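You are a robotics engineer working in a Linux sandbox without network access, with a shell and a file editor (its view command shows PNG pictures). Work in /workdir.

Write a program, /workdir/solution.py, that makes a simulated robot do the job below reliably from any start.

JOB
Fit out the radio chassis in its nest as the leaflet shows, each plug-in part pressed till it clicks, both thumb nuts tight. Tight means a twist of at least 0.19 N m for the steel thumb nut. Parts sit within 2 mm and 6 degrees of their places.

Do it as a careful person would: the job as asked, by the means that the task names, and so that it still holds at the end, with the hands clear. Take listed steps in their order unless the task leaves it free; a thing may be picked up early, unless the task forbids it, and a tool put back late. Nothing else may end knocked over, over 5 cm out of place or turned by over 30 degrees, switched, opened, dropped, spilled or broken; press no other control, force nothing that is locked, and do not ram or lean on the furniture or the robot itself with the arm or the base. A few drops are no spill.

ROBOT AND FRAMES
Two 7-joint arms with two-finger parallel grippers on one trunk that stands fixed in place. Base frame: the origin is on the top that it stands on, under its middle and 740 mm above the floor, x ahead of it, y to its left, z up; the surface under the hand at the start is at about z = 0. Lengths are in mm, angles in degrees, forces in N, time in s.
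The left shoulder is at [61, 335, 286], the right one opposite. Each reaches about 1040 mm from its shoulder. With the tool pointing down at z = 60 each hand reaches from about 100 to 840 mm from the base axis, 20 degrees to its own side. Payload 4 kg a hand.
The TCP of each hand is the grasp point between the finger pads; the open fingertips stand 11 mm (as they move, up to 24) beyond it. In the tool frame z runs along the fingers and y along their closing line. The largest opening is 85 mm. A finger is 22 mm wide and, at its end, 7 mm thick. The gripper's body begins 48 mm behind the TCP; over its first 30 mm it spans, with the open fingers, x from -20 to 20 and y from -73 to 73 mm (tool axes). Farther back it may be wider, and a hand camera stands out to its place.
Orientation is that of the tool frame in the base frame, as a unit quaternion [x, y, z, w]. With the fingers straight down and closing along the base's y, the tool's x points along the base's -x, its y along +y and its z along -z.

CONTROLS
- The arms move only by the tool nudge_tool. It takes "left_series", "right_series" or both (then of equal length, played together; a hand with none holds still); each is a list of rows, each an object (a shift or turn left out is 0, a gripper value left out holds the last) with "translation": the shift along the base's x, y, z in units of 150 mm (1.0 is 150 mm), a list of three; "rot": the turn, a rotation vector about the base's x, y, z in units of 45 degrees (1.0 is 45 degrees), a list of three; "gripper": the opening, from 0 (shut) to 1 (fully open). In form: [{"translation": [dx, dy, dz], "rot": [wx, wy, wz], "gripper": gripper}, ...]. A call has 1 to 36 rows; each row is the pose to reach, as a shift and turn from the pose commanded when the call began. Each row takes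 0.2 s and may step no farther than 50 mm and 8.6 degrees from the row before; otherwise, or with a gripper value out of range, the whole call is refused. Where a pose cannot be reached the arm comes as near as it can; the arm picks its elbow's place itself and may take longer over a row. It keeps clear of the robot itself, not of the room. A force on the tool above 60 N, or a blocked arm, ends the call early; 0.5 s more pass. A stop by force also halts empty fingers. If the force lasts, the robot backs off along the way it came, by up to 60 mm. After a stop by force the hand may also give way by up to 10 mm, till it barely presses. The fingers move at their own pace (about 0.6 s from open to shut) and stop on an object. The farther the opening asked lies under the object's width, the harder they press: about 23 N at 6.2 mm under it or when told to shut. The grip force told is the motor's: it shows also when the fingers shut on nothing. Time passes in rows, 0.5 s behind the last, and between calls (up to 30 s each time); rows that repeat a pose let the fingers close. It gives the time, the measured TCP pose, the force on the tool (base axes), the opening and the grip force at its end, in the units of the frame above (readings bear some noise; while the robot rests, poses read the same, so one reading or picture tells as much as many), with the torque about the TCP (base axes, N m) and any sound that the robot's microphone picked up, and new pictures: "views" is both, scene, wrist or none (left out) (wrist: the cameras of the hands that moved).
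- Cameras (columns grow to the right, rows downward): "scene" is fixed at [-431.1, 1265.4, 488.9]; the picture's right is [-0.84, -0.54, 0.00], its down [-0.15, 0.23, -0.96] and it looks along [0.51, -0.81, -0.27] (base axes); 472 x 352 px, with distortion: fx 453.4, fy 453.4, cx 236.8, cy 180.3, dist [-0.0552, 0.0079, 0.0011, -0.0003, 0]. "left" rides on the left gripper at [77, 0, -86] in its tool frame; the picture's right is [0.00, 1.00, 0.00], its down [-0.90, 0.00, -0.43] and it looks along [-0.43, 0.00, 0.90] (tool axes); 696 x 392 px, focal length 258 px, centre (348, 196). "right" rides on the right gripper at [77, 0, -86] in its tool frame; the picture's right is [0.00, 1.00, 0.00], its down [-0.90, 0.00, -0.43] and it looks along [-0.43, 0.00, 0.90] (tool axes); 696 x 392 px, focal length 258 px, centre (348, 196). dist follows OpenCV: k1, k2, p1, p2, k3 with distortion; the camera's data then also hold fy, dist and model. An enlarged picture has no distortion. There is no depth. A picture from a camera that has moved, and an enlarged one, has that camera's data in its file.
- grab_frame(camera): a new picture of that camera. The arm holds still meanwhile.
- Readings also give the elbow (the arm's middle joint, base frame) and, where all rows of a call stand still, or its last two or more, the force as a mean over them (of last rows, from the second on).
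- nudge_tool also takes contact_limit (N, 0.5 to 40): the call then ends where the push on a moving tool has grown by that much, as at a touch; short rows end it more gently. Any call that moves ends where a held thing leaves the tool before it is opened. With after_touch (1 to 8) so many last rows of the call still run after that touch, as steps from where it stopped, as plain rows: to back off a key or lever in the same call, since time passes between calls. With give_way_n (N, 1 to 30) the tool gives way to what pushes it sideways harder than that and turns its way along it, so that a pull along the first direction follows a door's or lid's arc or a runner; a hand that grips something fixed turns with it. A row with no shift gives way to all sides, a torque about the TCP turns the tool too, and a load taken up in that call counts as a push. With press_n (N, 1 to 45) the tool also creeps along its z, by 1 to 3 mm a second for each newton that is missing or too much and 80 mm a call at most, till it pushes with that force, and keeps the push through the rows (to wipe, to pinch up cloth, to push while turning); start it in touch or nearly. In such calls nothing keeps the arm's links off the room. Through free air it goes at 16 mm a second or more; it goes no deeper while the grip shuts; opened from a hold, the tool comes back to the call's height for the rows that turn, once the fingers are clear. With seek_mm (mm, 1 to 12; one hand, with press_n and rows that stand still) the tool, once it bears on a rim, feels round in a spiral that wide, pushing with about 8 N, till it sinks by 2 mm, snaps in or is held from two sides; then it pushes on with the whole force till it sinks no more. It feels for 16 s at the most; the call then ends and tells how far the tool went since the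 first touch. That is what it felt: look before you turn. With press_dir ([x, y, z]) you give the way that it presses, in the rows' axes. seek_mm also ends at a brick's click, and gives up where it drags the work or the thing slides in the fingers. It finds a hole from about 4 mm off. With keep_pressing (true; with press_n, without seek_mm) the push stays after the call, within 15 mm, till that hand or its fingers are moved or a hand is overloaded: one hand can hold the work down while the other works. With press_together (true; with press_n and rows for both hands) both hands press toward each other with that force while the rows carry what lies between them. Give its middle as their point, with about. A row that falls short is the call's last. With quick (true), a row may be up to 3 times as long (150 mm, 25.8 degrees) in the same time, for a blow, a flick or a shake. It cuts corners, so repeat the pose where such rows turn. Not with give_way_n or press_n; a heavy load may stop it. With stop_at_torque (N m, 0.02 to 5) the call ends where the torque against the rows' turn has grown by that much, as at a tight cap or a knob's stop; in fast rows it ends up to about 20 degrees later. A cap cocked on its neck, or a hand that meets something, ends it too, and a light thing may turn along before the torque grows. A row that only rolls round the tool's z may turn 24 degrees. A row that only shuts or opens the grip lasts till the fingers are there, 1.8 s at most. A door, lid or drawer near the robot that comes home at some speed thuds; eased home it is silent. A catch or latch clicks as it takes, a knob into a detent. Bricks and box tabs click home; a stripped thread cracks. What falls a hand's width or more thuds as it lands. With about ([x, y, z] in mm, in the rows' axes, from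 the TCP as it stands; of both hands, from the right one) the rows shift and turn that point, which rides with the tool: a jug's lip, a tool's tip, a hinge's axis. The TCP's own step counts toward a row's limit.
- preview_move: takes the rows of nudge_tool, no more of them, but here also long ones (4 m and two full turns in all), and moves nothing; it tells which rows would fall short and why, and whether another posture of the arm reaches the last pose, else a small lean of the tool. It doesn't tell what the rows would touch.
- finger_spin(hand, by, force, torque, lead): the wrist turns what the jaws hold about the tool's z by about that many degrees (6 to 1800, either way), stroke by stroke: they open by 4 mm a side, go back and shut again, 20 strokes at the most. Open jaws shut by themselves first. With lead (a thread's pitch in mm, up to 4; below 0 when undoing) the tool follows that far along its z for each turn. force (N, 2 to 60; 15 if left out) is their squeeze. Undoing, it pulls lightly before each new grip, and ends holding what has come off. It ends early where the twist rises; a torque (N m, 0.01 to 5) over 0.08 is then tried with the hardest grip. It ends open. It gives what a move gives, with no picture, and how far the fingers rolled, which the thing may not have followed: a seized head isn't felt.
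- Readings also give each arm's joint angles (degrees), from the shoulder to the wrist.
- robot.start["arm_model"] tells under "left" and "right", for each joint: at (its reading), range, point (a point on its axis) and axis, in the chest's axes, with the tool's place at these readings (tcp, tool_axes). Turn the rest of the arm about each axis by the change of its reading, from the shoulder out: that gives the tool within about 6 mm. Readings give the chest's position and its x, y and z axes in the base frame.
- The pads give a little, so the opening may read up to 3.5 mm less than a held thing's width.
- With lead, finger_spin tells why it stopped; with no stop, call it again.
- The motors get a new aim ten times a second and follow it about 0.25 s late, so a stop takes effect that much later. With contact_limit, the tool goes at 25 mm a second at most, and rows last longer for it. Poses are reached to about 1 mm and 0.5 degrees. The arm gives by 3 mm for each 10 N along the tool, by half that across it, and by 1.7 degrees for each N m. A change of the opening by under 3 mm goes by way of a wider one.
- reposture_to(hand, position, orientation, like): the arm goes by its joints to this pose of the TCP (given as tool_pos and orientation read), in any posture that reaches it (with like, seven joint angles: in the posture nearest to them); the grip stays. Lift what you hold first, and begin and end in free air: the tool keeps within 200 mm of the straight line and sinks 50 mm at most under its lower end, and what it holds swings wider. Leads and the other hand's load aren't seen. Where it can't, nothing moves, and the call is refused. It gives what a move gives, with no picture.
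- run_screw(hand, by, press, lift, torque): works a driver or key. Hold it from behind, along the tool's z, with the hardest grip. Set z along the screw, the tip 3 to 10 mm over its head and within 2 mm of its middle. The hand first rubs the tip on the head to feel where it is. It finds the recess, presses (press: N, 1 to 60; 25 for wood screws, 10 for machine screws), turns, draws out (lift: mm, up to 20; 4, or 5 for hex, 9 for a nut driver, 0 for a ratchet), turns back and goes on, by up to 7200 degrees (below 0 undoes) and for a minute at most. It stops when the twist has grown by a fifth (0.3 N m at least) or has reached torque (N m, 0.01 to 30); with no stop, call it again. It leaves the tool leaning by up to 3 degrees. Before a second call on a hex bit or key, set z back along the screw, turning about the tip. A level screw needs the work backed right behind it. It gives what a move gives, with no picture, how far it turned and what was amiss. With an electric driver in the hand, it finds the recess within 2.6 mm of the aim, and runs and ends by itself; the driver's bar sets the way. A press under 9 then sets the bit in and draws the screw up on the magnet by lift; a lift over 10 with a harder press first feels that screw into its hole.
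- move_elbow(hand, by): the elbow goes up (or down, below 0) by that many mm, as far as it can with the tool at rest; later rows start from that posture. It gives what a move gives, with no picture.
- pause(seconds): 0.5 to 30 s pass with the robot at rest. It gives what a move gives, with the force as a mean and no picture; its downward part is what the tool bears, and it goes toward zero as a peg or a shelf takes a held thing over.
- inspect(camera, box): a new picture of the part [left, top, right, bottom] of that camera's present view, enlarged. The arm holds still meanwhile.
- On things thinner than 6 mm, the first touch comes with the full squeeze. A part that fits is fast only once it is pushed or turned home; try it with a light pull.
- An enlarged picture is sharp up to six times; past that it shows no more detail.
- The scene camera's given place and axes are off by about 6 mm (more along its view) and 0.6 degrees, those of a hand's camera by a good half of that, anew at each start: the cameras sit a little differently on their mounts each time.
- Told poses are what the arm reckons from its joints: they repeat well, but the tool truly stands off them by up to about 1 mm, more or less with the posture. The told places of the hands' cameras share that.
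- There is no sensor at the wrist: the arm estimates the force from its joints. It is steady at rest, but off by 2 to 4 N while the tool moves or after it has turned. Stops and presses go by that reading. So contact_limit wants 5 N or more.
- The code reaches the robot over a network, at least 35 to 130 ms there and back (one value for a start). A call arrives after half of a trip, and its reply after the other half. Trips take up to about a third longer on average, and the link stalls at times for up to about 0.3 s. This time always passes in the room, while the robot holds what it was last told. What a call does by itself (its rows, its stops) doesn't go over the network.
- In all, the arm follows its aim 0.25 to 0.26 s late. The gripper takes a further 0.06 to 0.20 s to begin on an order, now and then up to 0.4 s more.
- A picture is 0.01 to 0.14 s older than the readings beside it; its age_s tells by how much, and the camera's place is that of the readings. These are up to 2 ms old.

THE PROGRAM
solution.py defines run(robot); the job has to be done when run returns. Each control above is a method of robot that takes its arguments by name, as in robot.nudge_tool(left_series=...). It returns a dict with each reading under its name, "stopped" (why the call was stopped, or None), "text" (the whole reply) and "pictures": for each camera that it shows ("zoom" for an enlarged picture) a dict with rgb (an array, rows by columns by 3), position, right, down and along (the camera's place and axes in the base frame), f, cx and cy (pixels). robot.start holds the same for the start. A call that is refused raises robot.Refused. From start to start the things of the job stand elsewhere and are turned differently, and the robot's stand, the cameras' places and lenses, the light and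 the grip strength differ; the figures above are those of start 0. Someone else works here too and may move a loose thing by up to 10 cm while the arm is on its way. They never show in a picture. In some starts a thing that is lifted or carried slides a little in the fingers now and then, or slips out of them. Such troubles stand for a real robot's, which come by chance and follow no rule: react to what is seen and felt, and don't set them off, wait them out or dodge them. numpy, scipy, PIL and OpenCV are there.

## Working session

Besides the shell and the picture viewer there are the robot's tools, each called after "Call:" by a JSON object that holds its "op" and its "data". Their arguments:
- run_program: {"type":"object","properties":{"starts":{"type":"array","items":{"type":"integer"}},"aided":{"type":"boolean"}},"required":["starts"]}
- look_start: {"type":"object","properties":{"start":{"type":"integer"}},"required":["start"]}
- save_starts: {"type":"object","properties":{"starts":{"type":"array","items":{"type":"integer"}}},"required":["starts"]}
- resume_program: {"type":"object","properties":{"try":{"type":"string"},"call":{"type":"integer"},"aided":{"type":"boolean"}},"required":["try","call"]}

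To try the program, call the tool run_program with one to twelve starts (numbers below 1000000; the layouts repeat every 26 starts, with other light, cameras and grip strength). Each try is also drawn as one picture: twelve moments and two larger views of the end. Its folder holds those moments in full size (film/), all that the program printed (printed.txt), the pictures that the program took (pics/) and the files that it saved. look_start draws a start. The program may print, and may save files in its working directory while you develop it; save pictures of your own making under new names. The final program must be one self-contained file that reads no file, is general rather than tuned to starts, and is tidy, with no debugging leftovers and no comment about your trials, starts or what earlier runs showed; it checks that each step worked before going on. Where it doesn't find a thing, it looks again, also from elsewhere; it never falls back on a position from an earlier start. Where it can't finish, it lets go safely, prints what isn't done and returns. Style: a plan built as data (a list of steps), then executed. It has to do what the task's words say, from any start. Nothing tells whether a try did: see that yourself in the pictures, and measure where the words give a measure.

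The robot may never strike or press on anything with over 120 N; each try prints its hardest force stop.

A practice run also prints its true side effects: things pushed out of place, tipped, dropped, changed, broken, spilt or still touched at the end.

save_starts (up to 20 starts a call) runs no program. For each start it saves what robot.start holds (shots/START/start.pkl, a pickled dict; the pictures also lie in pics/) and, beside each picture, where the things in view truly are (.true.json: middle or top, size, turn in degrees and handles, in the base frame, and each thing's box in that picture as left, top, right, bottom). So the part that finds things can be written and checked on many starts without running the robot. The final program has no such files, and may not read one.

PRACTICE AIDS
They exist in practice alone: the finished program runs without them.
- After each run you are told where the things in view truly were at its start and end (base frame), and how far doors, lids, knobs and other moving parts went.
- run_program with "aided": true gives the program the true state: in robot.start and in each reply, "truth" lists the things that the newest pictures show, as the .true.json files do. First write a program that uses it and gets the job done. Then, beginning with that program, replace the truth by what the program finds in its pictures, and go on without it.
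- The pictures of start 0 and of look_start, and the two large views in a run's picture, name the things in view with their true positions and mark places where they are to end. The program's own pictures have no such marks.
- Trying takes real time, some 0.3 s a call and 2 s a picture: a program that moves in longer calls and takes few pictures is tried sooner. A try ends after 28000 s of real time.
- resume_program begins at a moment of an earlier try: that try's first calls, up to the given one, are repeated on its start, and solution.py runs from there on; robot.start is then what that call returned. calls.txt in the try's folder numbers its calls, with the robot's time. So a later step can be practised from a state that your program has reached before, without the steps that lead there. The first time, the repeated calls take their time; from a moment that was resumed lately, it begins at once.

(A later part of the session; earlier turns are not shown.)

```bash
cd /workdir && cat src/f_ways.py src/h_arm.py
```

```text
# ---------------------------------------------------------------- postures and ways between them

CARRY_HEIGHT = 95.0     # a carried thing's foot stays this high, well over the studs
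LOOK_BACK = 75.0        # the tool stands this far back from a thing to look at it


@dataclass(eq=False)
class Station:
    """Tool poses that an arm takes in turn, the first reached by its joints, with one swing of the elbow."""
    side: str
    poses: list
    joints: np.ndarray
    hand: np.ndarray
    cost: float


def station_for(side, poses, hand, space):
    """The most comfortable station for these poses, or None."""
    best = None
    for swivel in (0, 20, -20, 40, -40, 60, -60):
        if best and best.cost <= 0.15 * abs(swivel):
            break
        joints = [joints_for(side, pose, swivel) for pose in poses]
        if any(row is None for row in joints):
            continue
        joints = np.array(joints)
        balls = body_balls(side, joints, hand)
        clear = space.clearance(balls).min(0)
        if clear[ARM_BALLS:].min() < 0:
            return None
        if clear.min() >= 0:
            crowded = np.maximum(0, 1 - clear / np.clip(balls[0, :, 3], 3, 25)) ** 2 * np.clip(balls[0, :, 3] / 2, 1, 10)
            strained = np.maximum(0, 1 - np.minimum(joints - JOINT_LOW, JOINT_HIGH - joints).min(0) / 15) ** 2
            cost = crowded.sum() + 8 * strained.sum() + 0.15 * abs(swivel)
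            if not best or cost < best.cost:
                best = Station(side, poses, joints, hand, cost)
    return best


def waypoints(side, rolls):
    """Postures high over the bench, to pass through or to wait in."""
    found = []
    for azimuth, (reach, z) in itertools.product(range(-135, 136, 15), ((300, 210), (480, 210), (260, 400), (480, 400))):
        joints = joints_for(side, upright_tool(side, *apply(at(*SHOULDER[side][:2], z, azimuth), reach * X)))
        found += [np.r_[joints[:6], roll] for roll in rolls if joints is not None]
    return found


def sweep(start, end):
    """The joint angles along a move."""
    return np.linspace(start, end, 3 + int(np.abs(end - start)[:6].max() / 2.5 + abs(end[6] - start[6]) / 10))


def route(side, start, goal, hand, space):
    """Postures that lead to the goal by plain joint moves, all clear of the space; or None."""
    nodes = [start, goal] + waypoints(side, {start[6], goal[6], 0.0})
    for tool, up in itertools.product(links(side, [start, goal])[2], (60, 140, 260)):
        nodes += [joints for joints in [joints_for(side, shifted(tool, up * Z))] if joints is not None]
    clear = space.clearance(body_balls(side, nodes, hand))
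    needed = np.minimum(15, clear[:2].min(0) - 3)
    nodes = np.array(nodes)[(clear >= needed).all(1)]
    lengths = np.abs(nodes[:, None] - nodes[None])
    lengths = lengths.max(2) + 0.3 * lengths[..., :6].sum(2) + 30 * (1 - np.eye(len(nodes)))

    def free(a, b):
        joints = sweep(nodes[a], nodes[b])
        track = links(side, joints)[2][:, :3, 3]
        return (np.linalg.norm(track - np.linspace(track[0], track[-1], len(track)), axis=1).max() < 170
                and track[:, 2].min() > track[[0, -1], 2].min() - 35
                and all((space.clearance(body_balls(side, rows, hand)) >= needed).all() for rows in (joints[2::4], joints)))

    queue, reached = [(0.0, 0.0, (0,))], set()
    for _ in range(6000):
        if not queue:
            break
        _, length, path = heapq.heappop(queue)
        if path[-1] in reached or len(path) > 1 and not free(*path[-2:]):
            continue
        if path[-1] == 1:
            return nodes[list(path[1:])]
        reached.add(path[-1])
        for k in set(range(len(nodes))) - reached:
            heapq.heappush(queue, (length + lengths[path[-1], k] + lengths[k, 1], length + lengths[path[-1], k], path + (k,)))
    return None


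def travel_price(start, end):
    return 0.02 * np.abs(start - end).max()


# ---------------------------------------------------------------- grasps and transfers

@dataclass(eq=False)
class Grasp:
    """The tool's pose in a thing's frame, the thing's width between the fingers, and which way up it is put down."""
    pose: np.ndarray
    width: float
    up: np.ndarray
    price: float = 0.0


def grasp_from_above(kind, turn, pitch, lowest):
    """The grasp on an upright thing, turned about its axis and pitched about the fingers' closing line."""
    x, y, length, width, _, high = kind.blocks[-1]
    width = length if turn % 180 else width
    tips = max(kind.tips, lowest + 1.5 + 11 * abs(np.sin(np.radians(pitch))))
    middle = (high - tips) / 2
    pose = at(x, y, tips + middle * np.cos(np.radians(pitch)), turn) @ DOWN @ pose_of(turn=pitch * Y)
    return Grasp(pose @ at(z=middle - fingertip(width)), width, Z, 0.2 * abs(pitch) + 0.005 * pitch ** 2)


def grasp_across(kind, closing, approach, ups):
    """The grasp along a direction in the thing that gets most hold, while the fingertips clear the bench in two rests."""
    x, y, length, width, low, high = kind.blocks[-1]
    middle, across = np.array([x, y, (low + high) / 2]), np.cross(closing, approach)
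    half = np.array([length, 3 if kind.round else width, high - low]) / 2
    face = np.array(list(itertools.product(*[[0] if closing[k] else np.linspace(-h, h, 21) for k, h in enumerate(half)])))
    tips = np.array([a * across + b * approach for a in np.arange(-14, 14.1) for b in np.arange(-14, 16.1, 0.5)])
    clear = np.all([(middle + tips + end * across) @ up >= (kind.hull @ up).min() + 1.3 for end in (11, -11) for up in ups], 0)
    beside, behind = (face @ across)[None] - (tips @ across)[:, None], (tips @ approach)[:, None] - (face @ approach)[None]
    hold = clear * ((abs(beside) < 11) & (behind > 0) & (behind < 20)).mean(1) - 0.002 * np.linalg.norm(tips, axis=1)
    width, pose = 2 * half @ abs(closing), pose_of(middle + tips[hold.argmax()])
    pose[:3, :3] = np.stack([across, closing, approach], 1)
    return Grasp(pose @ at(z=-fingertip(width)), width, ups[1], 1 / max(0.001, hold.max()))


def shifting_grasps(kind, up):
    """Grasps for putting a thing down elsewhere, the same way up."""
    pitches = (0, 10, -10, 20, -20, 30, -30, 40, -40, 50, -50)
    if up[2] == 1:
        turns = range(0, 360, 180 if kind.size[0] > 60 else min(90, kind.symmetry))
        return [grasp_from_above(kind, turn, pitch, kind.blocks[-1][4] + 0.5) for pitch in pitches for turn in turns]
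    closings = [s * axis for axis in ((X,) if kind.round else (X, Y, Z)) for s in (1, -1) if axis @ up == 0]
    grasps = [grasp_across(kind, closing, apply(pose_of(turn=pitch * closing), -up), (up, up)) for closing in closings for pitch in pitches[:7]]
    return [replace(grasp, price=grasp.price + 0.3 * tilt_of(kind.resting(up) @ grasp.pose)) for grasp in grasps]


def righting_grasps(kind, up):
    """Grasps for turning a fallen thing upright, or from its head onto its side; the camera had best be uppermost."""
    after = Y if up[2] == -1 else Z
    axis, angle, grasps = unit(np.cross(up, after)), np.degrees(np.arccos(up @ after)), []
    for share, side in itertools.product((0.3, 0.4, 0.5, 0.6, 0.7), (1, -1)):
        grasp = grasp_across(kind, side * axis, apply(pose_of(turn=share * angle * axis), -up), (up, after))
        grasps.append(replace(grasp, price=grasp.price + 20 * abs(share - 0.55) + 12 * (grasp.pose[:3, 0] @ up < 0)))
    return grasps


@dataclass(eq=False)
class Transfer:
    """How one arm takes a thing and brings it to a goal: its place in the chassis if final, else one on the bench."""
    cost: float
    thing: Thing = None
    grasp: Grasp = None
    take: Station = None
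    goal: np.ndarray = None
    leave: Station = None
    final: bool = False


IMPOSSIBLE = Transfer(np.inf)


def cheapest(transfers):
    return min([IMPOSSIBLE, *transfers], key=lambda transfer: transfer.cost)


class Planner:
    """Chooses the arm, the grasp and the postures for moving one thing."""

    def __init__(self, room, thing, shunned, postures):
        self.thing, self.kind, self.shunned, self.postures = thing, thing.kind, shunned, postures
        self.space, self.sight = Space(room.solids(without=thing)), Space(room.uprights()[-2:])
        self.fittings = []

    def station(self, side, poses, opening):
        station = station_for(side, poses, hand_balls(opening), self.space)
        if station:
            station.cost += sum(25 for other, pose in self.shunned if other == side and max(gap(pose, poses[0])) < 6)
        return station

    def taking(self, side, pose, grasp):
        """The station for a take: the poses to look from, to pause in, to grip in and to lift to."""
        tool = pose @ grasp.pose
        look = tool @ at(z=-LOOK_BACK)
        if self.sight.in_sight((look @ CAMERA)[:3, 3], apply(pose, self.kind.outer()[1::2] * [0.5, 0.5, 1])).all():
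            lifted = shifted(look, (CARRY_HEIGHT + tool[2, 3] - look[2, 3]) * Z)
            station = self.station(side, [look, shifted(tool, 22 * Z), tool, lifted], grasp.width + 12)
            if station:
                station.cost += travel_price(self.postures[side], station.joints[0])
            return station

    def leaving(self, side, goal, grasp, spinning=False):
        """The station for putting down: the pose over the goal and the one at it."""
        tool = goal @ grasp.pose
        station = self.station(side, [shifted(tool, max(35, CARRY_HEIGHT - goal[2, 3]) * Z), tool], grasp.width + 6)
        if station and spinning:
            joints = [np.r_[station.joints[1, :6], roll] for roll in range(-180, 180, 15)]
            station.cost += 3 * max(0, 10 - self.space.clearance(body_balls(side, joints, station.hand[:5]))[:, ARM_BALLS:].min())
        return station

    def plan(self, goal, spinning, spots):
        """The best next transfer toward the goal, if need be by way of one of some free spots on the bench."""
        kind, pose = self.kind, self.thing.pose
        for pitch, side in itertools.product((0,) if spinning else (0, 8, -8, 16, -16, 24, -24), SHOULDER):
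            grasps = {turn: grasp_from_above(kind, turn, pitch, kind.rim) for turn in range(0, 360, min(180, kind.symmetry))}
            leaves = {turn: self.leaving(side, goal, grasp, spinning) for turn, grasp in grasps.items()}
            if any(leaves.values()):
                self.fittings.append((0.4 * abs(pitch) + 0.04 * pitch ** 2, side, goal, grasps, leaves))
        if not self.fittings:
            return IMPOSSIBLE
        best = self.next_lift(pose)
        if best.take and not best.final:
            best = self.via_bench(best, spots)
        if best.cost > (30 if best.final else 90):
            shift = self.easiest_lift(pose, shifting_grasps(kind, kind.up_at(pose)))
            if shift.cost + 25 < best.cost:
                best = cheapest([best, self.via_bench(replace(shift, cost=shift.cost + 20), spots)])
        return best

    def next_lift(self, pose):
        """The lift that rights the thing at that pose, or the transfer that fits it if it is upright."""
        if not is_upright(pose):
            return self.easiest_lift(pose, righting_grasps(self.kind, self.kind.up_at(pose)))
        best = IMPOSSIBLE
        for price, side, goal, grasps, leaves in self.fittings:
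            takes = {turn: self.taking(side, pose, grasp) for turn, grasp in grasps.items() if price < best.cost}
            for a, b in itertools.product(takes, leaves):
                if takes[a] and leaves[b] and (b - a) % self.kind.symmetry == 0:
                    cost = price + takes[a].cost + leaves[b].cost + travel_price(takes[a].joints[-1], leaves[b].joints[0])
                    best = cheapest([best, Transfer(cost, self.thing, grasps[a], takes[a], goal @ at(yaw=b - a), leaves[b], True)])
        return best

    def easiest_lift(self, pose, grasps):
        best = IMPOSSIBLE
        for grasp, side in itertools.product(sorted(grasps, key=lambda grasp: grasp.price), SHOULDER):
            take = grasp.price < best.cost and self.taking(side, pose, grasp)
            if take:
                best = cheapest([best, Transfer(grasp.price + take.cost, self.thing, grasp, take)])
        return best

    def via_bench(self, lift, spots):
        """Ends a lift at the spot and turn from which the thing is easiest to take on."""
        best = IMPOSSIBLE
        for spot, yaw in itertools.product(spots, range(0, 360, 45)):
            rest = at(*spot[:2], 0, yaw) @ self.kind.resting(lift.grasp.up)
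            leave = lift.cost < best.cost - 15 and self.leaving(lift.take.side, rest, lift.grasp)
            if leave and lift.cost + leave.cost < best.cost - 15:
                cost = lift.cost + leave.cost + travel_price(lift.take.joints[-1], leave.joints[0]) + self.next_lift(rest).cost
                best = cheapest([best, replace(lift, cost=cost, goal=rest, leave=leave)])
        return best


# ---------------------------------------------------------------- one arm

class Arm:
    """An arm with its gripper and camera. Its poses are given as its camera sees the room."""

    def __init__(self, robot, side):
        self.robot, self.side = robot, side
        self.mount = np.eye(4)      # how the camera sits off its told place
        self.offsets = []           # the tool's place by the camera's data less its reading
        self.bench = None           # the bench's tint in this camera
        self.chassis = None         # where this arm finds the chassis
        self.sounds = []
        self.load = None            # the thing in the fingers,
        self.held = None            # its pose in the tool frame,
        self.misfit = None          # how far off that it showed when it was gripped,
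        self.least_opening = 0.0    # and the opening under which it is gone
        self.read(robot.start)
        self.aim = self.reading

    def read(self, reply):
        self.reading = pose_of(reply[f"{self.side}_tool_pos"])
        self.reading[:3, :3] = Rotation.from_quat(reply[f"{self.side}_orientation"]).as_matrix()
        self.joints = np.array(reply[f"{self.side}_joint angles"], float)
        self.opening = reply[f"{self.side}_grip_width"]
        self.stopped = reply["stopped"]
        self.sounds += re.findall(r"snap|click|pop|thud", " ".join(re.findall(r"heard:.*", reply["text"])))

    def call(self, control, **arguments):
        try:
            reply = getattr(self.robot, control)(**arguments)
        except self.robot.Refused as refusal:
            raise Trouble(f"the robot refused a move: {refusal}") from None
        self.read(reply)
        return reply

    @property
    def bias(self):
        return np.mean(self.offsets[-6:], 0) if self.offsets else np.zeros(3)

    @property
    def pose(self):
        return shifted(self.reading, self.bias)

    @property
    def commanded(self):
        return shifted(self.aim, self.bias)

    @property
    def dropped(self):
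        return self.load is not None and self.opening < self.least_opening

    @property
    def clicked(self):
        """Whether a part has been heard to latch, and not to come loose since."""
        return [sound for sound in self.sounds if sound != "thud"][-1:] in (["snap"], ["click"])

    def arrived(self, goal):
        """Whether the tool has come to its goal; raises if it has lost its load on the way."""
        def near():
            distance, angle = gap(self.reading, goal)
            return distance < 2.5 and angle < 2.5

        stopped = self.stopped
        if "left the tool" in (stopped or "") or not stopped and not near():
            self.rest()
        self.aim, self.stopped = goal if near() and not stopped else self.reading, stopped
        if self.dropped:
            raise Trouble(f"the {self.load.kind.name} slipped out of the fingers")
        return self.aim is goal

    def swing(self, pose, joints):
        """Goes to a pose by the joints."""
        goal = shifted(pose, -self.bias)
        self.call("reposture_to", hand=self.side, position=goal[:3, 3].tolist(),
                  orientation=Rotation.from_matrix(goal[:3, :3]).as_quat().tolist(), like=joints.tolist())
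        if not self.arrived(goal) and (self.stopped or not self.shift(pose, 25)):
            raise Trouble(f"the arm did not reach its posture: {self.stopped}")

    def shift(self, pose, step, opening=None, **limits):
        """Goes straight to a pose, in rows of that length; tells whether it got there."""
        goal = shifted(pose, -self.bias)
        way, turn = goal[:3, 3] - self.aim[:3, 3], turn_of(goal @ inverse(self.aim))
        count = int(np.clip(np.ceil(max(np.linalg.norm(way) / step, np.linalg.norm(turn) / 6)), 1, 35))
        rows = [{"translation": (way * share / 150).tolist(), "rot": (turn * share / 45).tolist()}
                for share in [*np.arange(1, count + 1) / count, 1]]
        if opening is not None:
            rows[0]["gripper"] = opening / 85
        self.call("nudge_tool", **{f"{self.side}_series": rows}, **limits)
        return self.arrived(goal)

    def move(self, pose, step=25.0):
        if not self.shift(pose, step) and (self.stopped or not self.shift(pose, step)):
            raise Trouble(f"the hand did not reach its place: {self.stopped}")

    def rise(self, height):
        """Goes straight up by that much, or as far as it can."""
        pose = shifted(self.commanded, height * Z)
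        if not self.shift(pose, 25):
            self.shift(pose, 25)

    def push(self, pose, force, step):
        """Goes straight down to a pose till it meets that force; tells whether it met it."""
        if self.shift(pose, step, contact_limit=force):
            return False
        self.aim = shifted(pose, [-self.bias[0], -self.bias[1], self.reading[2, 3] - pose[2, 3]])
        return True

    def feel(self, pose, force, step):
        """Like push, but a stop counts only when it comes twice at one height."""
        height = np.inf
        while self.push(pose, force, step):
            if self.reading[2, 3] > height - 0.8:
                return True
            height = self.reading[2, 3]
        return False

    def grip(self, opening):
        self.call("nudge_tool", **{f"{self.side}_series": [{"gripper": opening / 85}] * 3})

    def rest(self):
        self.call("pause", seconds=0.5)

    def picture(self, points=None):
        """A view from the camera, enlarged to some points if they are given, with the fingers marked."""
        if points is None:
            picture = self.robot.grab_frame(camera=self.side)["pictures"][self.side]
        else:
            local = apply(inverse(self.pose @ CAMERA @ self.mount), points)
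            pixels = (PICTURE / 2 + FOCAL_LENGTH * local[:, :2] / np.maximum(local[:, 2:], 10)).clip(0, PICTURE)
            box = np.r_[np.minimum(pixels.min(0), PICTURE - 16), np.maximum(pixels.max(0), pixels.min(0) + 16).clip(0, PICTURE)]
            picture = self.robot.inspect(camera=self.side, box=box.tolist())["pictures"]["zoom"]
        view = View(picture, self.mount)
        self.offsets.append((view.told @ inverse(CAMERA))[:3, 3] - self.reading[:3, 3])
        self.hide_fingers(view)
        return view

    def hide_fingers(self, view):
        tool, tip, half = view.told @ inverse(CAMERA), fingertip(self.opening), self.opening / 2
        for s in (1, -1):
            view.hide(apply(tool, corners((-11.5, s * (half + 0.5), tip - 40), (11.5, s * (half + 9), tip))), 0.5)
            view.hide(apply(tool, corners((-20, s * (half - 3), tip - 75), (20, s * (half + 32), tip - 38))), 1)
            view.hide(apply(tool, corners((-20, 0, -90), (20, s * (half + 25), -46))), 1)

    def balls(self):
        return body_balls(self.side, self.joints, hand_balls(self.opening))[0]

    def carrying(self):
        """The hand with its load, as balls in the tool frame."""
        hand = hand_balls(self.opening)
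        if not self.load:
            return hand
        length, width, _ = self.load.kind.size
        foot = [(x, y, 4) for x in np.linspace(-length / 2, length / 2, 2 + length // 20)
                for y in np.linspace(-width / 2, width / 2, 2 + width // 20)]
        return np.vstack([hand, np.c_[apply(self.held, foot), np.full(len(foot), 4)]])

    def slid(self, by):
        """The load's pose in the tool frame after a shift and a turn about the point where it is gripped."""
        grip = at(z=fingertip(self.opening) - 5)
        return grip @ pose_of(by[:3], by[3:]) @ inverse(grip) @ self.held

    def view_load(self):
        """A close view of the load, and how far it seems to have slid."""
        kind = self.load.kind
        view = self.picture(apply(self.pose @ self.held, kind.outer(25))).compare(self.bench)
        slide, quality = fit([view], kind.shape_at(self.load.pose), lambda x, _: self.pose @ self.slid(x),
                             (1.5, 0.2, 3, 0.3, 5, 0.3), (4, 3, 2, 1.4, 1, 0.6, 0.4))
        note("in hand", kind.name, slide, quality)  # dev
        keep("held", (view, kind.name, self.pose, self.held, self.opening))  # dev
        return view, slide
```

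```bash
cd /workdir && cat src/g_sight.py src/i_cell.py
```

```text
# ---------------------------------------------------------------- finding things in pictures

def bench_tint(view):
    """The commonest warm colour on the surface in front of the robot."""
    places = view.on_plane(view.pixels()[::3, ::3], 0)
    tints = tint_of(view.soft[::3, ::3])[(abs(places[..., 0] - 280) < 280) & (abs(places[..., 1]) < 620)]
    tints = tints[(tints[:, 2] > 4.2) & (abs(tints[:, 1] + 0.33) < 0.23) & (abs(tints[:, 0] - 0.11) < 0.19)]
    if not len(tints):
        raise Trouble("the bench is not in view")
    groups = [np.linalg.norm(tints[:, :2] - tint[:2], axis=1) < 0.045 for tint in tints[::1 + len(tints) // 200]]
    return np.median(tints[max(groups, key=np.sum)], 0)


def bench_evidence(view, points):
    """1 where a point shows as bare bench, -1 where it shows as something else, 0 where it does not show."""
    pixels = view.project(points)
    return np.where(view.shows(pixels) & ((points - view.eye) @ view.pose[:3, 2] > 50), view.read(view.bare, pixels) * 2 - 1, 0)


def find_bench(views):
    """The bench's pose: the rectangle of its size that holds the most of its colour."""
    line = np.arange(-1100, 1101, 10.0)
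    grid = np.stack(np.meshgrid(line + 250, line, [0.0], indexing="ij"), -1)[:, :, 0]
    evidence = np.array([bench_evidence(view, grid) for view in views])
    bare = cv2.morphologyEx((evidence.max(0) > 0).astype(np.uint8), cv2.MORPH_OPEN, np.ones((3, 3)))
    worth = np.where(bare, 1, -0.5 * evidence.any(0)).astype(np.float32)
    found = []
    for yaw in np.arange(-80, 80.1, 0.5):
        turned = cv2.warpAffine(worth, cv2.getRotationMatrix2D((110, 110), -yaw, 1), worth.shape)
        sums = cv2.boxFilter(turned, -1, (BENCH_SIZE[::-1] // 10 + 1).astype(int), normalize=False, borderType=cv2.BORDER_CONSTANT)
        found.append((sums.max(), yaw, *line[list(np.unravel_index(sums.argmax(), sums.shape))]))
    _, yaw, x, y = max(found)
    return at(250, 0, 0, yaw) @ at(x, y)


def on_bench(bench, points, inset=0.0):
    return (np.abs(apply(inverse(bench), points)[..., :2]) < BENCH_SIZE / 2 - inset).all(-1)


def leaflet_shape():
    shape, face = Shape(8.0), unit((0, -264, 135))
    for a, b in zip(LEAFLET_SHEET, np.roll(LEAFLET_SHEET, 1, 0)):
        shape.line(a, b, face, unit((a + b) / 2 - LEAFLET_SHEET.mean(0)), -1)
    return shape


LEAFLET, BENCH = leaflet_shape(), Shape(16.0).rect(0, 0, *BENCH_SIZE, 0, 1)


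def find_leaflet(views, bench):
    """The leaflet's pose: where a sheet that faces the robot has bare bench just outside its edges alone."""
    edge, out = LEAFLET.rows[::2, :3], LEAFLET.rows[::2, 9:12]
    rings = np.stack([np.maximum(edge + 12 * out, [-999, -999, 0]) - 6 * Y, edge - 8 * out, edge - 30 * out])
    guesses = [bench @ at(*guess) for guess in itertools.product(range(180, 321, 8), range(-300, 301, 10), [0], range(-108, -71, 3))]
    points = np.array([apply(guess, rings) for guess in guesses])
    score = sum((bench_evidence(view, points) > 0).sum(2) @ [1, -1, -1] for view in views)
    return guesses[score.argmax()]


def true_up(views, shape, pose):
    """The pose of the bench or the leaflet, fitted to the borders of the bare bench."""
    return refine([view.silhouette() for view in views], shape, pose, (10, 10, 0.01, 0.01, 0.01, 2), (24, 16, 10, 6))[0]


WHITE = (-0.07, 0.18)


def resemblance(tints, kind):
    """How like a kind's colour each tint is, from 0 to 1; glare weakens a colour but keeps its hue."""
    red, blue = np.subtract(kind.tint[:2], WHITE)
    strength = np.hypot(red, blue)
    axes = at(yaw=np.degrees(np.arctan2(blue, red)))[:3, :3] / [0.085 + 0.28 * strength, 0.075 + 0.08 * strength, 0.42]
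    return np.exp(-0.5 * (((tints - np.float32(kind.tint)) @ np.float32(axes)) ** 2).sum(-1))


def top_points(kind, pose):
    """Points spread over the upper face of a thing."""
    x, y, length, width, low, high = max(kind.blocks, key=lambda block: block[2] * block[3])
    half = np.array([length, width, high - low]) / 2
    up = np.abs(pose[2, :3]).argmax()
    lines = [np.linspace(-0.7, 0.7, 9) * half[k] if k != up else [np.sign(pose[2, k]) * half[k]] for k in range(3)]
    return apply(pose @ at(x, y, (low + high) / 2), list(itertools.product(*lines)))


def filled(view, kind, pose):
    """The share of a thing's top that shows in its colour; 0 if too little of it shows."""
    pixels = view.project(top_points(kind, pose))
    pixels = pixels[view.shows(pixels)]
    return ((resemblance(view.read(view.tints, pixels), kind) > 0.1) & ~view.read(view.bare, pixels)).mean() if len(pixels) > 40 else 0.0


def apartness(view, kind, pose):
    """From 0 to 1, how bare a narrow ring round a thing is; more of its own colour there counts most against it."""
    points = apply(pose, kind.hull)
    ring = (view.cover(points, 5) > view.cover(points, 2)) & (view.hidden == 0)
    if not ring.any():
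        return 0.0
    odd = ~view.bare[ring]
    return (1 - 0.6 * odd.mean()) * (1 - (odd & (resemblance(view.tints[ring], kind) > 0.3)).mean()) ** 3


def shown(view, kind, pose):
    return view.shows(view.outline(kind.shape_at(pose), pose)[1]).mean()


def settle(views, kind, pose, reach):
    """The exact pose of a thing that rests near a guess, and how well its edges fit there."""
    reaches = [r for r in (8, 5, 3, 2, 1.4, 1, 0.6, 0.4) if 0.8 / views[0].scale(pose[:3, 3]) <= r <= reach] or [reach]
    if kind is BOARD:
        return refine(views, kind.shape, pose, (5, 5, 6, 4, 4, 3), reaches)

    def place(x, _=None):
        return shifted(swung(pose, kind.middle(pose), x[2]), (x[0], x[1], 0))

    slack = (4, 4, 0.01 if kind.round and tilt_of(pose) < 10 else min(8, 400 / kind.size[0]))
    x, quality = fit(views, kind.shape_at(pose), place, slack, reaches)
    return place(x), quality


def judge(view, kind, guess, reach):
    """The (score, pose) for a thing near a guess: by its edges, its colour, and how well it shows."""
    pose, quality = settle([view], kind, guess, reach)
    return quality * np.sqrt(filled(view, kind, pose)) * min(1, shown(view, kind, pose) / 0.9) ** 2 * apartness(view, kind, pose), pose


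def could_be(view, kind, pixels):
    """Those of a patch's pixels that have a kind's colour, if the patch may well hold such a thing; or None."""
    length, width, height = kind.size
    alike = pixels[resemblance(view.read(view.tints, pixels), kind) > 0.15]
    area = view.scale(view.on_plane(pixels.mean(0), 0)) ** -2
    fits = len(alike) * area > 0.1 * length * width and len(pixels) * area < 12 * (length + height) * (width + height)
    return alike.tolist() if fits else None


def recognise(view, kind, blob, up=Z):
    """The best (score, pose) for a thing with that direction up within a patch, given as a layer of the picture."""
    pixels = np.argwhere(blob & ~view.bare & (view.hidden == 0))[:, ::-1]
    alike = len(pixels) and could_be(view, kind, pixels)
    if not alike:
        return 0.0, None
    rest = kind.resting(up)
    *sides, height = np.ptp(apply(rest, kind.hull), axis=0)
    places = view.on_plane(alike[::3], 0.8 * height)
    middle = np.median(places, 0)
    step = np.clip(max(sides) / 40, 1.5, 4)
    radius = np.clip(np.percentile(np.linalg.norm(places - middle, axis=1), 95) - max(sides) / 4, 7 * step, 12 * step)
    yaws = [0] if kind.period(up) == 30 else np.arange(0, kind.period(up), min(10, np.degrees(2.5 * step / max(sides))))
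    guesses = [at(*middle[:2], 6 if kind is BOARD else 0, yaw) @ rest for yaw in yaws]
    return best_of(judge(view, kind, guess, 2 * step) for _, guess in search(view, kind.shape_at(rest), guesses, radius, step)[:4])


def best_of(results):
    return max(results, key=lambda result: result[0])


def find_again(view, kind, pose):
    """The (score, pose) for a thing that should be at about that pose; of its like turns, the nearest."""
    up = kind.up_at(pose)
    score, found = best_of([judge(view, kind, pose, 2), judge(view, kind, pose, 5),
                            recognise(view, kind, view.cover(apply(pose, kind.hull), 12) > 0, up)])
    if kind.period(up) == 30:
        return score, shifted(pose, (found - pose)[:3, 3])
    likes = [swung(found, kind.middle(found), turn) for turn in range(0, 360, kind.period(up))]
    return score, min(likes, key=lambda like: gap(like, pose)[1])


def markedness(views, kind, pose):
    """How much more a box's faces depart from their own colour where its marks should be than elsewhere."""
    half, marked, plain = np.array(kind.size) / 2, [], []
    for view, axis, side in itertools.product(views, range(3), (1, -1)):
        lines = [np.arange(1.6 - h, h - 1.5, 0.6) if k != axis else [side * h] for k, h in enumerate(half)]
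        points = np.array(list(itertools.product(*lines))) + half * Z
        pixels = view.project(apply(pose, points))
        if side * pose[:3, axis] @ unit(view.eye - apply(pose, points.mean(0))) > 0.2 and view.shows(pixels).all():
            tints = view.read(view.tints, pixels)
            departure = np.linalg.norm(tints - np.median(tints, 0), axis=1)
            inside = Space([block_solid(np.eye(4), *mark) for mark in kind.marks]).distance(points) < 0
            marked += list(departure[inside])
            plain += list(departure[~inside])
    return np.mean(marked) - np.mean(plain) if marked else None


def study(views, kind, near, ups):
    """The (quality, pose) for a thing near a point that views from several sides agree on."""
    region = near + corners(-np.ones(3), np.ones(3)) * (max(kind.size) / 2 + 4)
    found = [recognise(view, kind, view.cover(region, 0) > 0, up) for view in views for up in ups]
    fits = [settle(views, kind, pose, 3)[::-1] for score, pose in found if score > 0.15]
    quality, pose = best_of(fits + [(0.0, None)])
    if pose is None or len(ups) == 1 or not kind.marks:
        return quality, pose
    frame = at(*kind.middle(pose)[:2], 0, yaw_of(pose @ inverse(kind.resting(kind.up_at(pose)))))
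    likes = [settle(views, kind, frame @ at(yaw=turn) @ kind.resting(up), 2)[::-1]
             for up in ups for turn in range(0, kind.symmetry if abs(up[2]) else 360, 90)]
    likes = [like for like in likes if like[0] > quality - 0.15]
    note("likes", [(kind.up_at(p), round(q, 2), markedness(views, kind, p)) for q, p in likes])  # dev

    def credit(like):
        marks = markedness(views, kind, like[1])
        return 0.5 * like[0] + 0.02 * is_upright(like[1]) + (0.04 if marks is None else marks)

    return max(likes, key=credit)


def bench_layer(view, bench):
    """The part of the picture that lies within the bench's edges."""
    bare = view.bare & (view.hidden == 0) & on_bench(bench, view.on_plane(view.pixels(), 0), -10)
    bare = cv2.morphologyEx(bare.astype(np.uint8), cv2.MORPH_OPEN, np.ones((5, 5)))
    layer = np.zeros_like(bare)
    if bare.any():
        cv2.fillConvexPoly(layer, cv2.convexHull(cv2.findNonZero(bare)), 1)
    return cv2.erode(layer, np.ones((5, 5))) > 0


def blobs(view, within):
    """Layers for the patches that are not bare bench, the largest first."""
    odd = cv2.morphologyEx((within & ~view.bare & (view.hidden == 0)).astype(np.uint8), cv2.MORPH_OPEN, np.ones((2, 2)))
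    count, labels, stats, middles = cv2.connectedComponentsWithStats(cv2.morphologyEx(odd, cv2.MORPH_CLOSE, np.ones((3, 3))))
    areas = {k: stats[k, cv2.CC_STAT_AREA] / view.scale(view.on_plane(middles[k], 10)) ** 2 for k in range(1, count)}
    return [labels == k for k in sorted(areas, key=areas.get, reverse=True) if areas[k] > 60]


def steep(eye, points, angle=42):
    """Whether points are seen from no farther off the vertical than that."""
    return np.linalg.norm((points - eye)[..., :2], axis=-1) < eye[2] * np.tan(np.radians(angle))


def redness(views, point):
    """How red the pictures are round a point."""
    spots = point + np.array(list(itertools.product((-1.5, 0, 1.5), repeat=3)))
    return sum(view.read(view.tints, view.project(spots))[:, 0].max() for view in views if view.shows(view.project(point)))


# ---------------------------------------------------------------- both arms in the room: moving and looking

SURVEY_HEIGHT = 340.0
POSSIBLE, LIKELY, SURE = 0.3, 0.42, 0.6     # scores for how well a thing shows in a picture


class Cell:
    """The robot in its room: brings the arms about safely and keeps track of where things are."""

    def __init__(self, robot):
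        self.arms = {side: Arm(robot, side) for side in SHOULDER}
        self.shunned = []           # the hands and poses that have led to trouble
        self.disturbed = set()      # the kinds of which a thing may have fallen over
        self.mistaken = []          # the kinds and places that a closer look has ruled out
        self.last_place = None      # where a thing was last lost
        views = [self.start_view(name, picture) for name, picture in robot.start["pictures"].items()]
        bench = true_up(views, BENCH, find_bench(views))
        self.room = Room(bench, true_up(views, LEAFLET, find_leaflet(views, bench)))
        grid = [(x, y, 0) for x in range(-380, 381, 20) for y in range(-580, 581, 20)]
        cells = apply(bench, grid)
        near = np.min([np.linalg.norm((cells - shoulder)[:, :2], axis=1) for shoulder in SHOULDER.values()], 0) < 850
        self.cells = cells[near & (Space(self.room.uprights()).distance(cells + 10 * Z) > 0)]
        self.seen_bare = np.zeros(len(self.cells), bool)
        self.outlooks = [(side, pose, self.covered_from(pose)) for side, pose in self.outlook_poses()
                         if joints_for(side, pose) is not None]
        self.wide_views = []

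    def start_view(self, name, picture):
        view = View(picture)
        if name in self.arms:
            self.arms[name].hide_fingers(view)
        self.hide_robot(view, name)
        bench = bench_tint(view)
        if name in self.arms:
            self.arms[name].bench = bench
        return view.compare(bench)

    def hide_robot(self, view, camera):
        for side, arm in self.arms.items():
            for solid in ball_solids(arm.balls()[:ARM_BALLS if side == camera else None]):
                view.hide(solid.points(), 8)
        for solid in TRUNK:
            view.hide(np.maximum(solid.points(), [-np.inf, -np.inf, 0]), 5)

    def other(self, arm):
        return next(other for other in self.arms.values() if other is not arm)

    # moving

    def travel(self, station):
        """Brings an arm to the first pose of a station; the other one gives way, and farther if that is not enough."""
        arm = self.arms[station.side]
        for berth in (50, 200):
            try:
                self.follow(arm, self.clear_way(arm, station, berth)[:-1])
                arm.swing(station.poses[0], station.joints[0])
                return arm
            except Trouble as trouble:
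                note("travel trouble", berth, trouble)  # dev
                if arm.dropped or arm.stopped or berth > 50:
                    if not arm.dropped:
                        self.shun(station)
                    raise

    def shun(self, station):
        self.shunned.append((station.side, station.poses[0]))

    def clear_way(self, arm, station, berth):
        """Postures that lead to a station, after the other arm has made that much room."""
        other, hand, solids = self.other(arm), arm.carrying(), self.room.solids(without=arm.load)
        way = route(arm.side, arm.joints, station.joints[0], hand, Space(solids))
        if way is not None:
            track = np.vstack([sweep(a, b)[::2] for a, b in zip([arm.joints, *way], way)] + [station.joints])
            self.give_way(other, body_balls(arm.side, track, hand).reshape(-1, 4), berth)
            way = route(arm.side, arm.joints, station.joints[0], hand, Space(solids + ball_solids(other.balls(), 10)))
        if way is None:
            raise Trouble("there is no free way for the arm")
        return way

    @staticmethod
    def follow(arm, way):
        for joints in way:
            arm.swing(links(arm.side, joints)[2][0], joints)

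    def give_way(self, arm, needed, berth):
        """Takes an idle arm to a posture that far or more from some balls, unless it is there already."""
        hand = arm.carrying()

        def room_left(joints):
            balls = body_balls(arm.side, joints, hand)[0]
            return (cdist(balls[:, :3], needed[:, :3]) - balls[:, 3:] - needed[:, 3]).min()

        def worth(joints):
            tool = links(arm.side, joints)[2][0, :3, 3]
            aside = min(500, np.linalg.norm((tool - self.room.bench[:3, 3])[:2])) + 0.3 * tool[2]
            return min(berth + 40, room_left(joints)) + 0.1 * aside - 0.1 * np.abs(joints - arm.joints).max()

        now = room_left(arm.joints)
        if now > berth:
            return
        space = Space(self.room.solids() + ball_solids(self.other(arm).balls(), 10))
        places = [joints for joints in waypoints(arm.side, {np.clip(arm.joints[6], -100, 100)})
                  if space.clearance(body_balls(arm.side, joints, hand)).min() > 15 and room_left(joints) > now + 8]
        for joints in sorted(places, key=worth, reverse=True)[:4]:
            way = route(arm.side, arm.joints, joints, hand, space)
            if way is not None:
                return self.follow(arm, way)

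    # looking

    def look(self, arm, points=None, without=None):
        """A view in which the robot, the leaflet and the known things but one are marked as of no use."""
        view = arm.picture(points)
        self.hide_robot(view, arm.side)
        view.compare(arm.bench)
        if points is None and arm.pose[2, 3] > 250:
            self.wide_views.append(copy.deepcopy(view))
            self.room.bench = true_up(self.wide_views, BENCH, self.room.bench)
            self.room.leaflet = true_up(self.wide_views, LEAFLET, self.room.leaflet)
        view.hide(apply(self.room.leaflet, np.vstack([LEAFLET_SHEET, LEAFLET_SHEET[:2] * [1, -1, 0]])), 4)
        for thing in self.room.things:
            if thing is not without:
                self.hide_thing(view, thing)
        if without and not without.fitted:
            view.hidden[view.cover(apply(without.pose, without.kind.outer()), 3) > 0] = 0
            arm.hide_fingers(view)
        return view

    @staticmethod
    def hide_thing(view, thing):
        for block in thing.kind.blocks + (((0, 0, 166, 136, 0, 9),) if thing.kind is BOARD else ()):
            view.hide(block_solid(thing.pose, *block).points(), 3)

    @staticmethod
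    def outlook_poses():
        for side, azimuth, reach, roll in itertools.product(SHOULDER, range(-120, 121, 20), (260, 380, 500, 610), (0, 80, -80, 160, -160)):
            yield side, upright_tool(side, *apply(at(*SHOULDER[side][:2], SURVEY_HEIGHT, azimuth), reach * X), roll)

    def covered_from(self, pose):
        """Which cells of the bench the camera would show well from a tool pose."""
        camera = pose @ CAMERA
        local = apply(inverse(camera), self.cells)
        pixels = PICTURE / 2 + FOCAL_LENGTH * local[:, :2] / np.maximum(local[:, 2:], 1)
        covered = ((pixels > 25) & (pixels < [670, 220])).all(1) & steep(camera[:3, 3], self.cells)
        covered[covered] = Space(self.room.uprights()).in_sight(camera[:3, 3], self.cells[covered] + 20 * Z)
        return covered

    def missing(self, kinds):
        """Those of a list of kinds, which may repeat, that are not among the known things."""
        known = [thing.kind for thing in self.room.things]
        return [kind for kind in dict.fromkeys(kinds) if known.count(kind) < kinds.count(kind)]

    def loose(self, kind=None):
        return [thing for thing in self.room.things if not thing.fitted and kind in (None, thing.kind)]

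    def lose(self, thing):
        """Forgets where a thing is."""
        self.room.things.remove(thing)
        self.disturbed.add(thing.kind)
        self.last_place = thing.pose[:3, 3]

    def ups_of(self, kind):
        return kind.ups if kind in self.disturbed else (Z,)

    def locate(self, kind):
        """The loose things of a kind, looked for and examined as far as needed; if one is missing, all is looked over anew."""
        anew = False
        for _ in range(8):
            if not self.survey([part for part in PARTS if part is kind], self.last_place) and not anew:
                anew, self.mistaken = True, []
                self.room.things = [thing for thing in self.room.things if thing.fitted]
                self.survey(PARTS)
            if all([self.examine(thing) for thing in self.loose(kind) if thing.certainty < SURE]):
                break
        if not self.loose(kind):
            raise Failure(f"the {kind.name} is nowhere to be seen")
        return self.loose(kind)

    def survey(self, kinds, around=None, spread=150.0):
        """Looks over the bench, first round a place if one is given; tells whether things of all these kinds are then known."""
        interest = np.ones(len(self.cells))
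        if around is not None:
            interest = 0.01 + np.exp(-0.5 * (np.linalg.norm((self.cells - around)[:, :2], axis=1) / spread) ** 2)
        outlooks = list(self.outlooks)
        for _ in range(14):
            if not self.missing(kinds):
                break
            station, covered = self.best_outlook(outlooks, interest)
            try:
                arm = self.travel(station)
            except Trouble:
                continue
            arm.rest()
            interest *= np.where(self.scan(arm), 0.01, np.where(covered, 0.4, 1))
        return not self.missing(kinds)

    def best_outlook(self, outlooks, interest):
        """Takes the most telling outlook that can be reached off the list."""
        def worth(outlook):
            side, pose, covered = outlook
            return interest[covered].sum() / (1 + np.abs(joints_for(side, pose) - self.arms[side].joints).max() / 400)

        space = Space(self.room.solids())
        outlooks.sort(key=worth)
        while outlooks:
            side, pose, covered = outlooks.pop()
            station = station_for(side, [pose], hand_balls(self.arms[side].opening), space)
            if station and station.cost < 8:
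                return station, covered
        raise Trouble("there is no place left to look from")

    def sought(self):
        """The kinds that an unknown patch may be: at first the chassis, then those that are not all fitted."""
        fitted = [thing.kind for thing in self.room.things if thing.fitted]
        return [kind for kind in dict.fromkeys(PARTS) if fitted.count(kind) < PARTS.count(kind)] if fitted else self.missing([CHASSIS])

    def scan(self, arm):
        """Looks closely at each unknown patch in view; gives the cells that are then accounted for."""
        view = self.look(arm)
        within, unclear = bench_layer(view, self.room.bench), np.zeros_like(view.hidden)
        while (blob := next(iter(blobs(view, within & (unclear == 0))), None)) is not None:
            pixels = np.argwhere(blob)[:, ::-1]
            whole = ((pixels > 3) & (pixels < PICTURE - 4)).all()
            thing = None
            if whole and steep(view.eye, view.on_plane(pixels.mean(0), 0), 50) and any(could_be(view, kind, pixels) for kind in self.sought()):
                thing = self.identify(arm, view, blob)
            if thing and self.admit(thing):
                self.hide_thing(view, thing)
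            else:
                unclear |= cv2.dilate(blob.astype(np.uint8), np.ones((3, 3)))
        pixels = view.project(self.cells)
        plain = cv2.erode((within & view.bare & (view.hidden == 0)).astype(np.uint8), np.ones((9, 9)))
        bare = view.shows(pixels) & (view.read(plain, pixels) > 0)
        self.seen_bare |= bare
        note("scan", [kind.name[:8] for kind in self.missing(PARTS)])  # dev
        return (Space(self.room.solids()[3:]).distance(self.cells + 5 * Z) < 0) | bare & steep(view.eye, self.cells)

    def identify(self, arm, view, blob):
        """The thing that a patch shows in an enlarged picture, or None."""
        pixels = np.argwhere(blob)[:, ::-1]
        room = 14 * view.scale(view.on_plane(pixels.mean(0), 0))
        close = self.look(arm, view.on_plane(corners(pixels.min(0) - room, pixels.max(0) + room), 0))
        layer = view.read(cv2.dilate(blob.astype(np.uint8), np.ones((5, 5))), view.project(close.on_plane(close.pixels(), 0))) > 0
        results = [(*recognise(close, kind, layer, up), kind) for kind in self.sought() for up in self.ups_of(kind)]
        results = [(score * shown(close, kind, pose) ** 3, pose, kind) for score, pose, kind in results if score and not any(
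            kind is other and np.linalg.norm(kind.middle(pose) - place) < 15 for other, place in self.mistaken)]
        score, pose, kind = best_of(results + [(0.0, None, None)])
        note("identify", view.on_plane(pixels.mean(0), 10), [(k.name[:8], round(s, 2)) for s, _, k in sorted(results, key=lambda r: -r[0])[:4] if s > 0.02])  # dev
        keep("blob", (close, layer, [(s, p, k.name) for s, p, k in results]))  # dev
        if kind in self.disturbed:
            return Thing(kind, pose, min(score, 0.9 * SURE)) if score > POSSIBLE else None
        return Thing(kind, pose, score) if score > LIKELY else None

    def admit(self, thing):
        """Adds a thing to the room; if there would be too many of its kind, it has to outdo the least certain one."""
        if not self.missing([CHASSIS, *PARTS]).count(thing.kind):
            rival = min(self.loose(thing.kind), key=lambda other: other.certainty)
            if rival.certainty >= thing.certainty:
                return False
            self.room.things.remove(rival)
        self.room.things.append(thing)
        return True

    def views_round(self, arm, thing, height):
        """Close views of a thing from four sides, as far as the arm gets there, with the tool at about that height."""
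        views, space, sight = [], Space(self.room.solids()), Space(self.room.uprights())
        middle, steps = thing.kind.middle(thing.pose), np.linspace(-0.35, 0.35, 5) * height
        shifts = sorted(itertools.product(steps, steps, (height, height + 50)), key=np.linalg.norm)
        for roll in sorted((-135, -45, 45, 135), reverse=bool(arm.joints[6] > 0)):
            poses = (upright_tool(arm.side, *middle * [1, 1, 0] + shift, roll) @ at(-10) for shift in shifts)
            stations = (station_for(arm.side, [pose], hand_balls(85), space) for pose in poses
                        if sight.in_sight((pose @ CAMERA)[:3, 3], middle[None]).all())
            station = next((station for station in stations if station and station.cost < 8), None)
            if station:
                with contextlib.suppress(Trouble):
                    self.travel(station).grip(85)
                    views.append(self.look(arm, apply(thing.pose, thing.kind.outer(8)), without=thing))
        return views

    def examine(self, thing):
        """Makes sure of what a thing is and which way up it lies; forgets it if it is something else."""
        kind, middle, views = thing.kind, thing.kind.middle(thing.pose), []
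        if len(kind.ups) > 1:
            for arm in sorted(self.arms.values(), key=lambda arm: abs(gap(thing.pose, at(*SHOULDER[arm.side]))[0] - 500)):
                views += self.views_round(arm, thing, 75) if len(views) < 3 else []
        quality, pose = study(views, kind, middle, self.ups_of(kind)) if views else (1.0, thing.pose)
        note("examine", kind.name, len(views), "views", quality, pose is not None and (kind.up_at(pose), kind.middle(pose)), "was", kind.up_at(thing.pose), middle)  # dev
        keep("study", (views, kind.name, thing.pose, pose))  # dev
        if quality < 0.45:
            self.room.things.remove(thing)
            self.mistaken.append((kind, middle))
            return False
        thing.pose, thing.certainty = pose, 1.0
        return True

    def calibrate(self, arm, chassis):
        """Finds how the camera sits on the hand, and the chassis's exact place, from views of it from all round."""
        views = self.views_round(arm, chassis, 170)
        if len(views) < 3:
            raise Trouble("the chassis cannot be seen from enough sides")

        def fit_from(start):
            def place(x, view):
                return view.pose @ inverse(view.told @ pose_of(start + x[3:6], x[6:9])) @ chassis.pose @ at(x[0], x[1], 0, x[2])

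            x, quality = fit(views, CHASSIS.shape, place, (10, 10, 3, 4, 4, 6, 0.5, 0.5, 0.5), (16, 12, 8, 8, 6, 4, 3, 2, 1.5, 1, 0.6, 0.4))
            note("calibrate", start, x, quality)  # dev
            return quality, pose_of(start + x[3:6], x[6:9]), chassis.pose @ at(x[0], x[1], 0, x[2])

        quality, mount, pose = best_of(fit_from(z * Z) for z in (0, -6, 6))
        if quality < 0.65:
            raise Trouble("the chassis does not show clearly")
        for view in views:
            view.pose = view.told @ mount
        arm.mount, self.wide_views = mount, []
        chassis.pose = arm.chassis = max((pose, pose @ at(yaw=180)), key=lambda pose: redness(views, apply(pose, RED_PIN)))
        note("chassis", chassis.pose[:3, 3], yaw_of(chassis.pose), [redness(views, apply(p, RED_PIN)) for p in (pose, pose @ at(yaw=180))])  # dev
```

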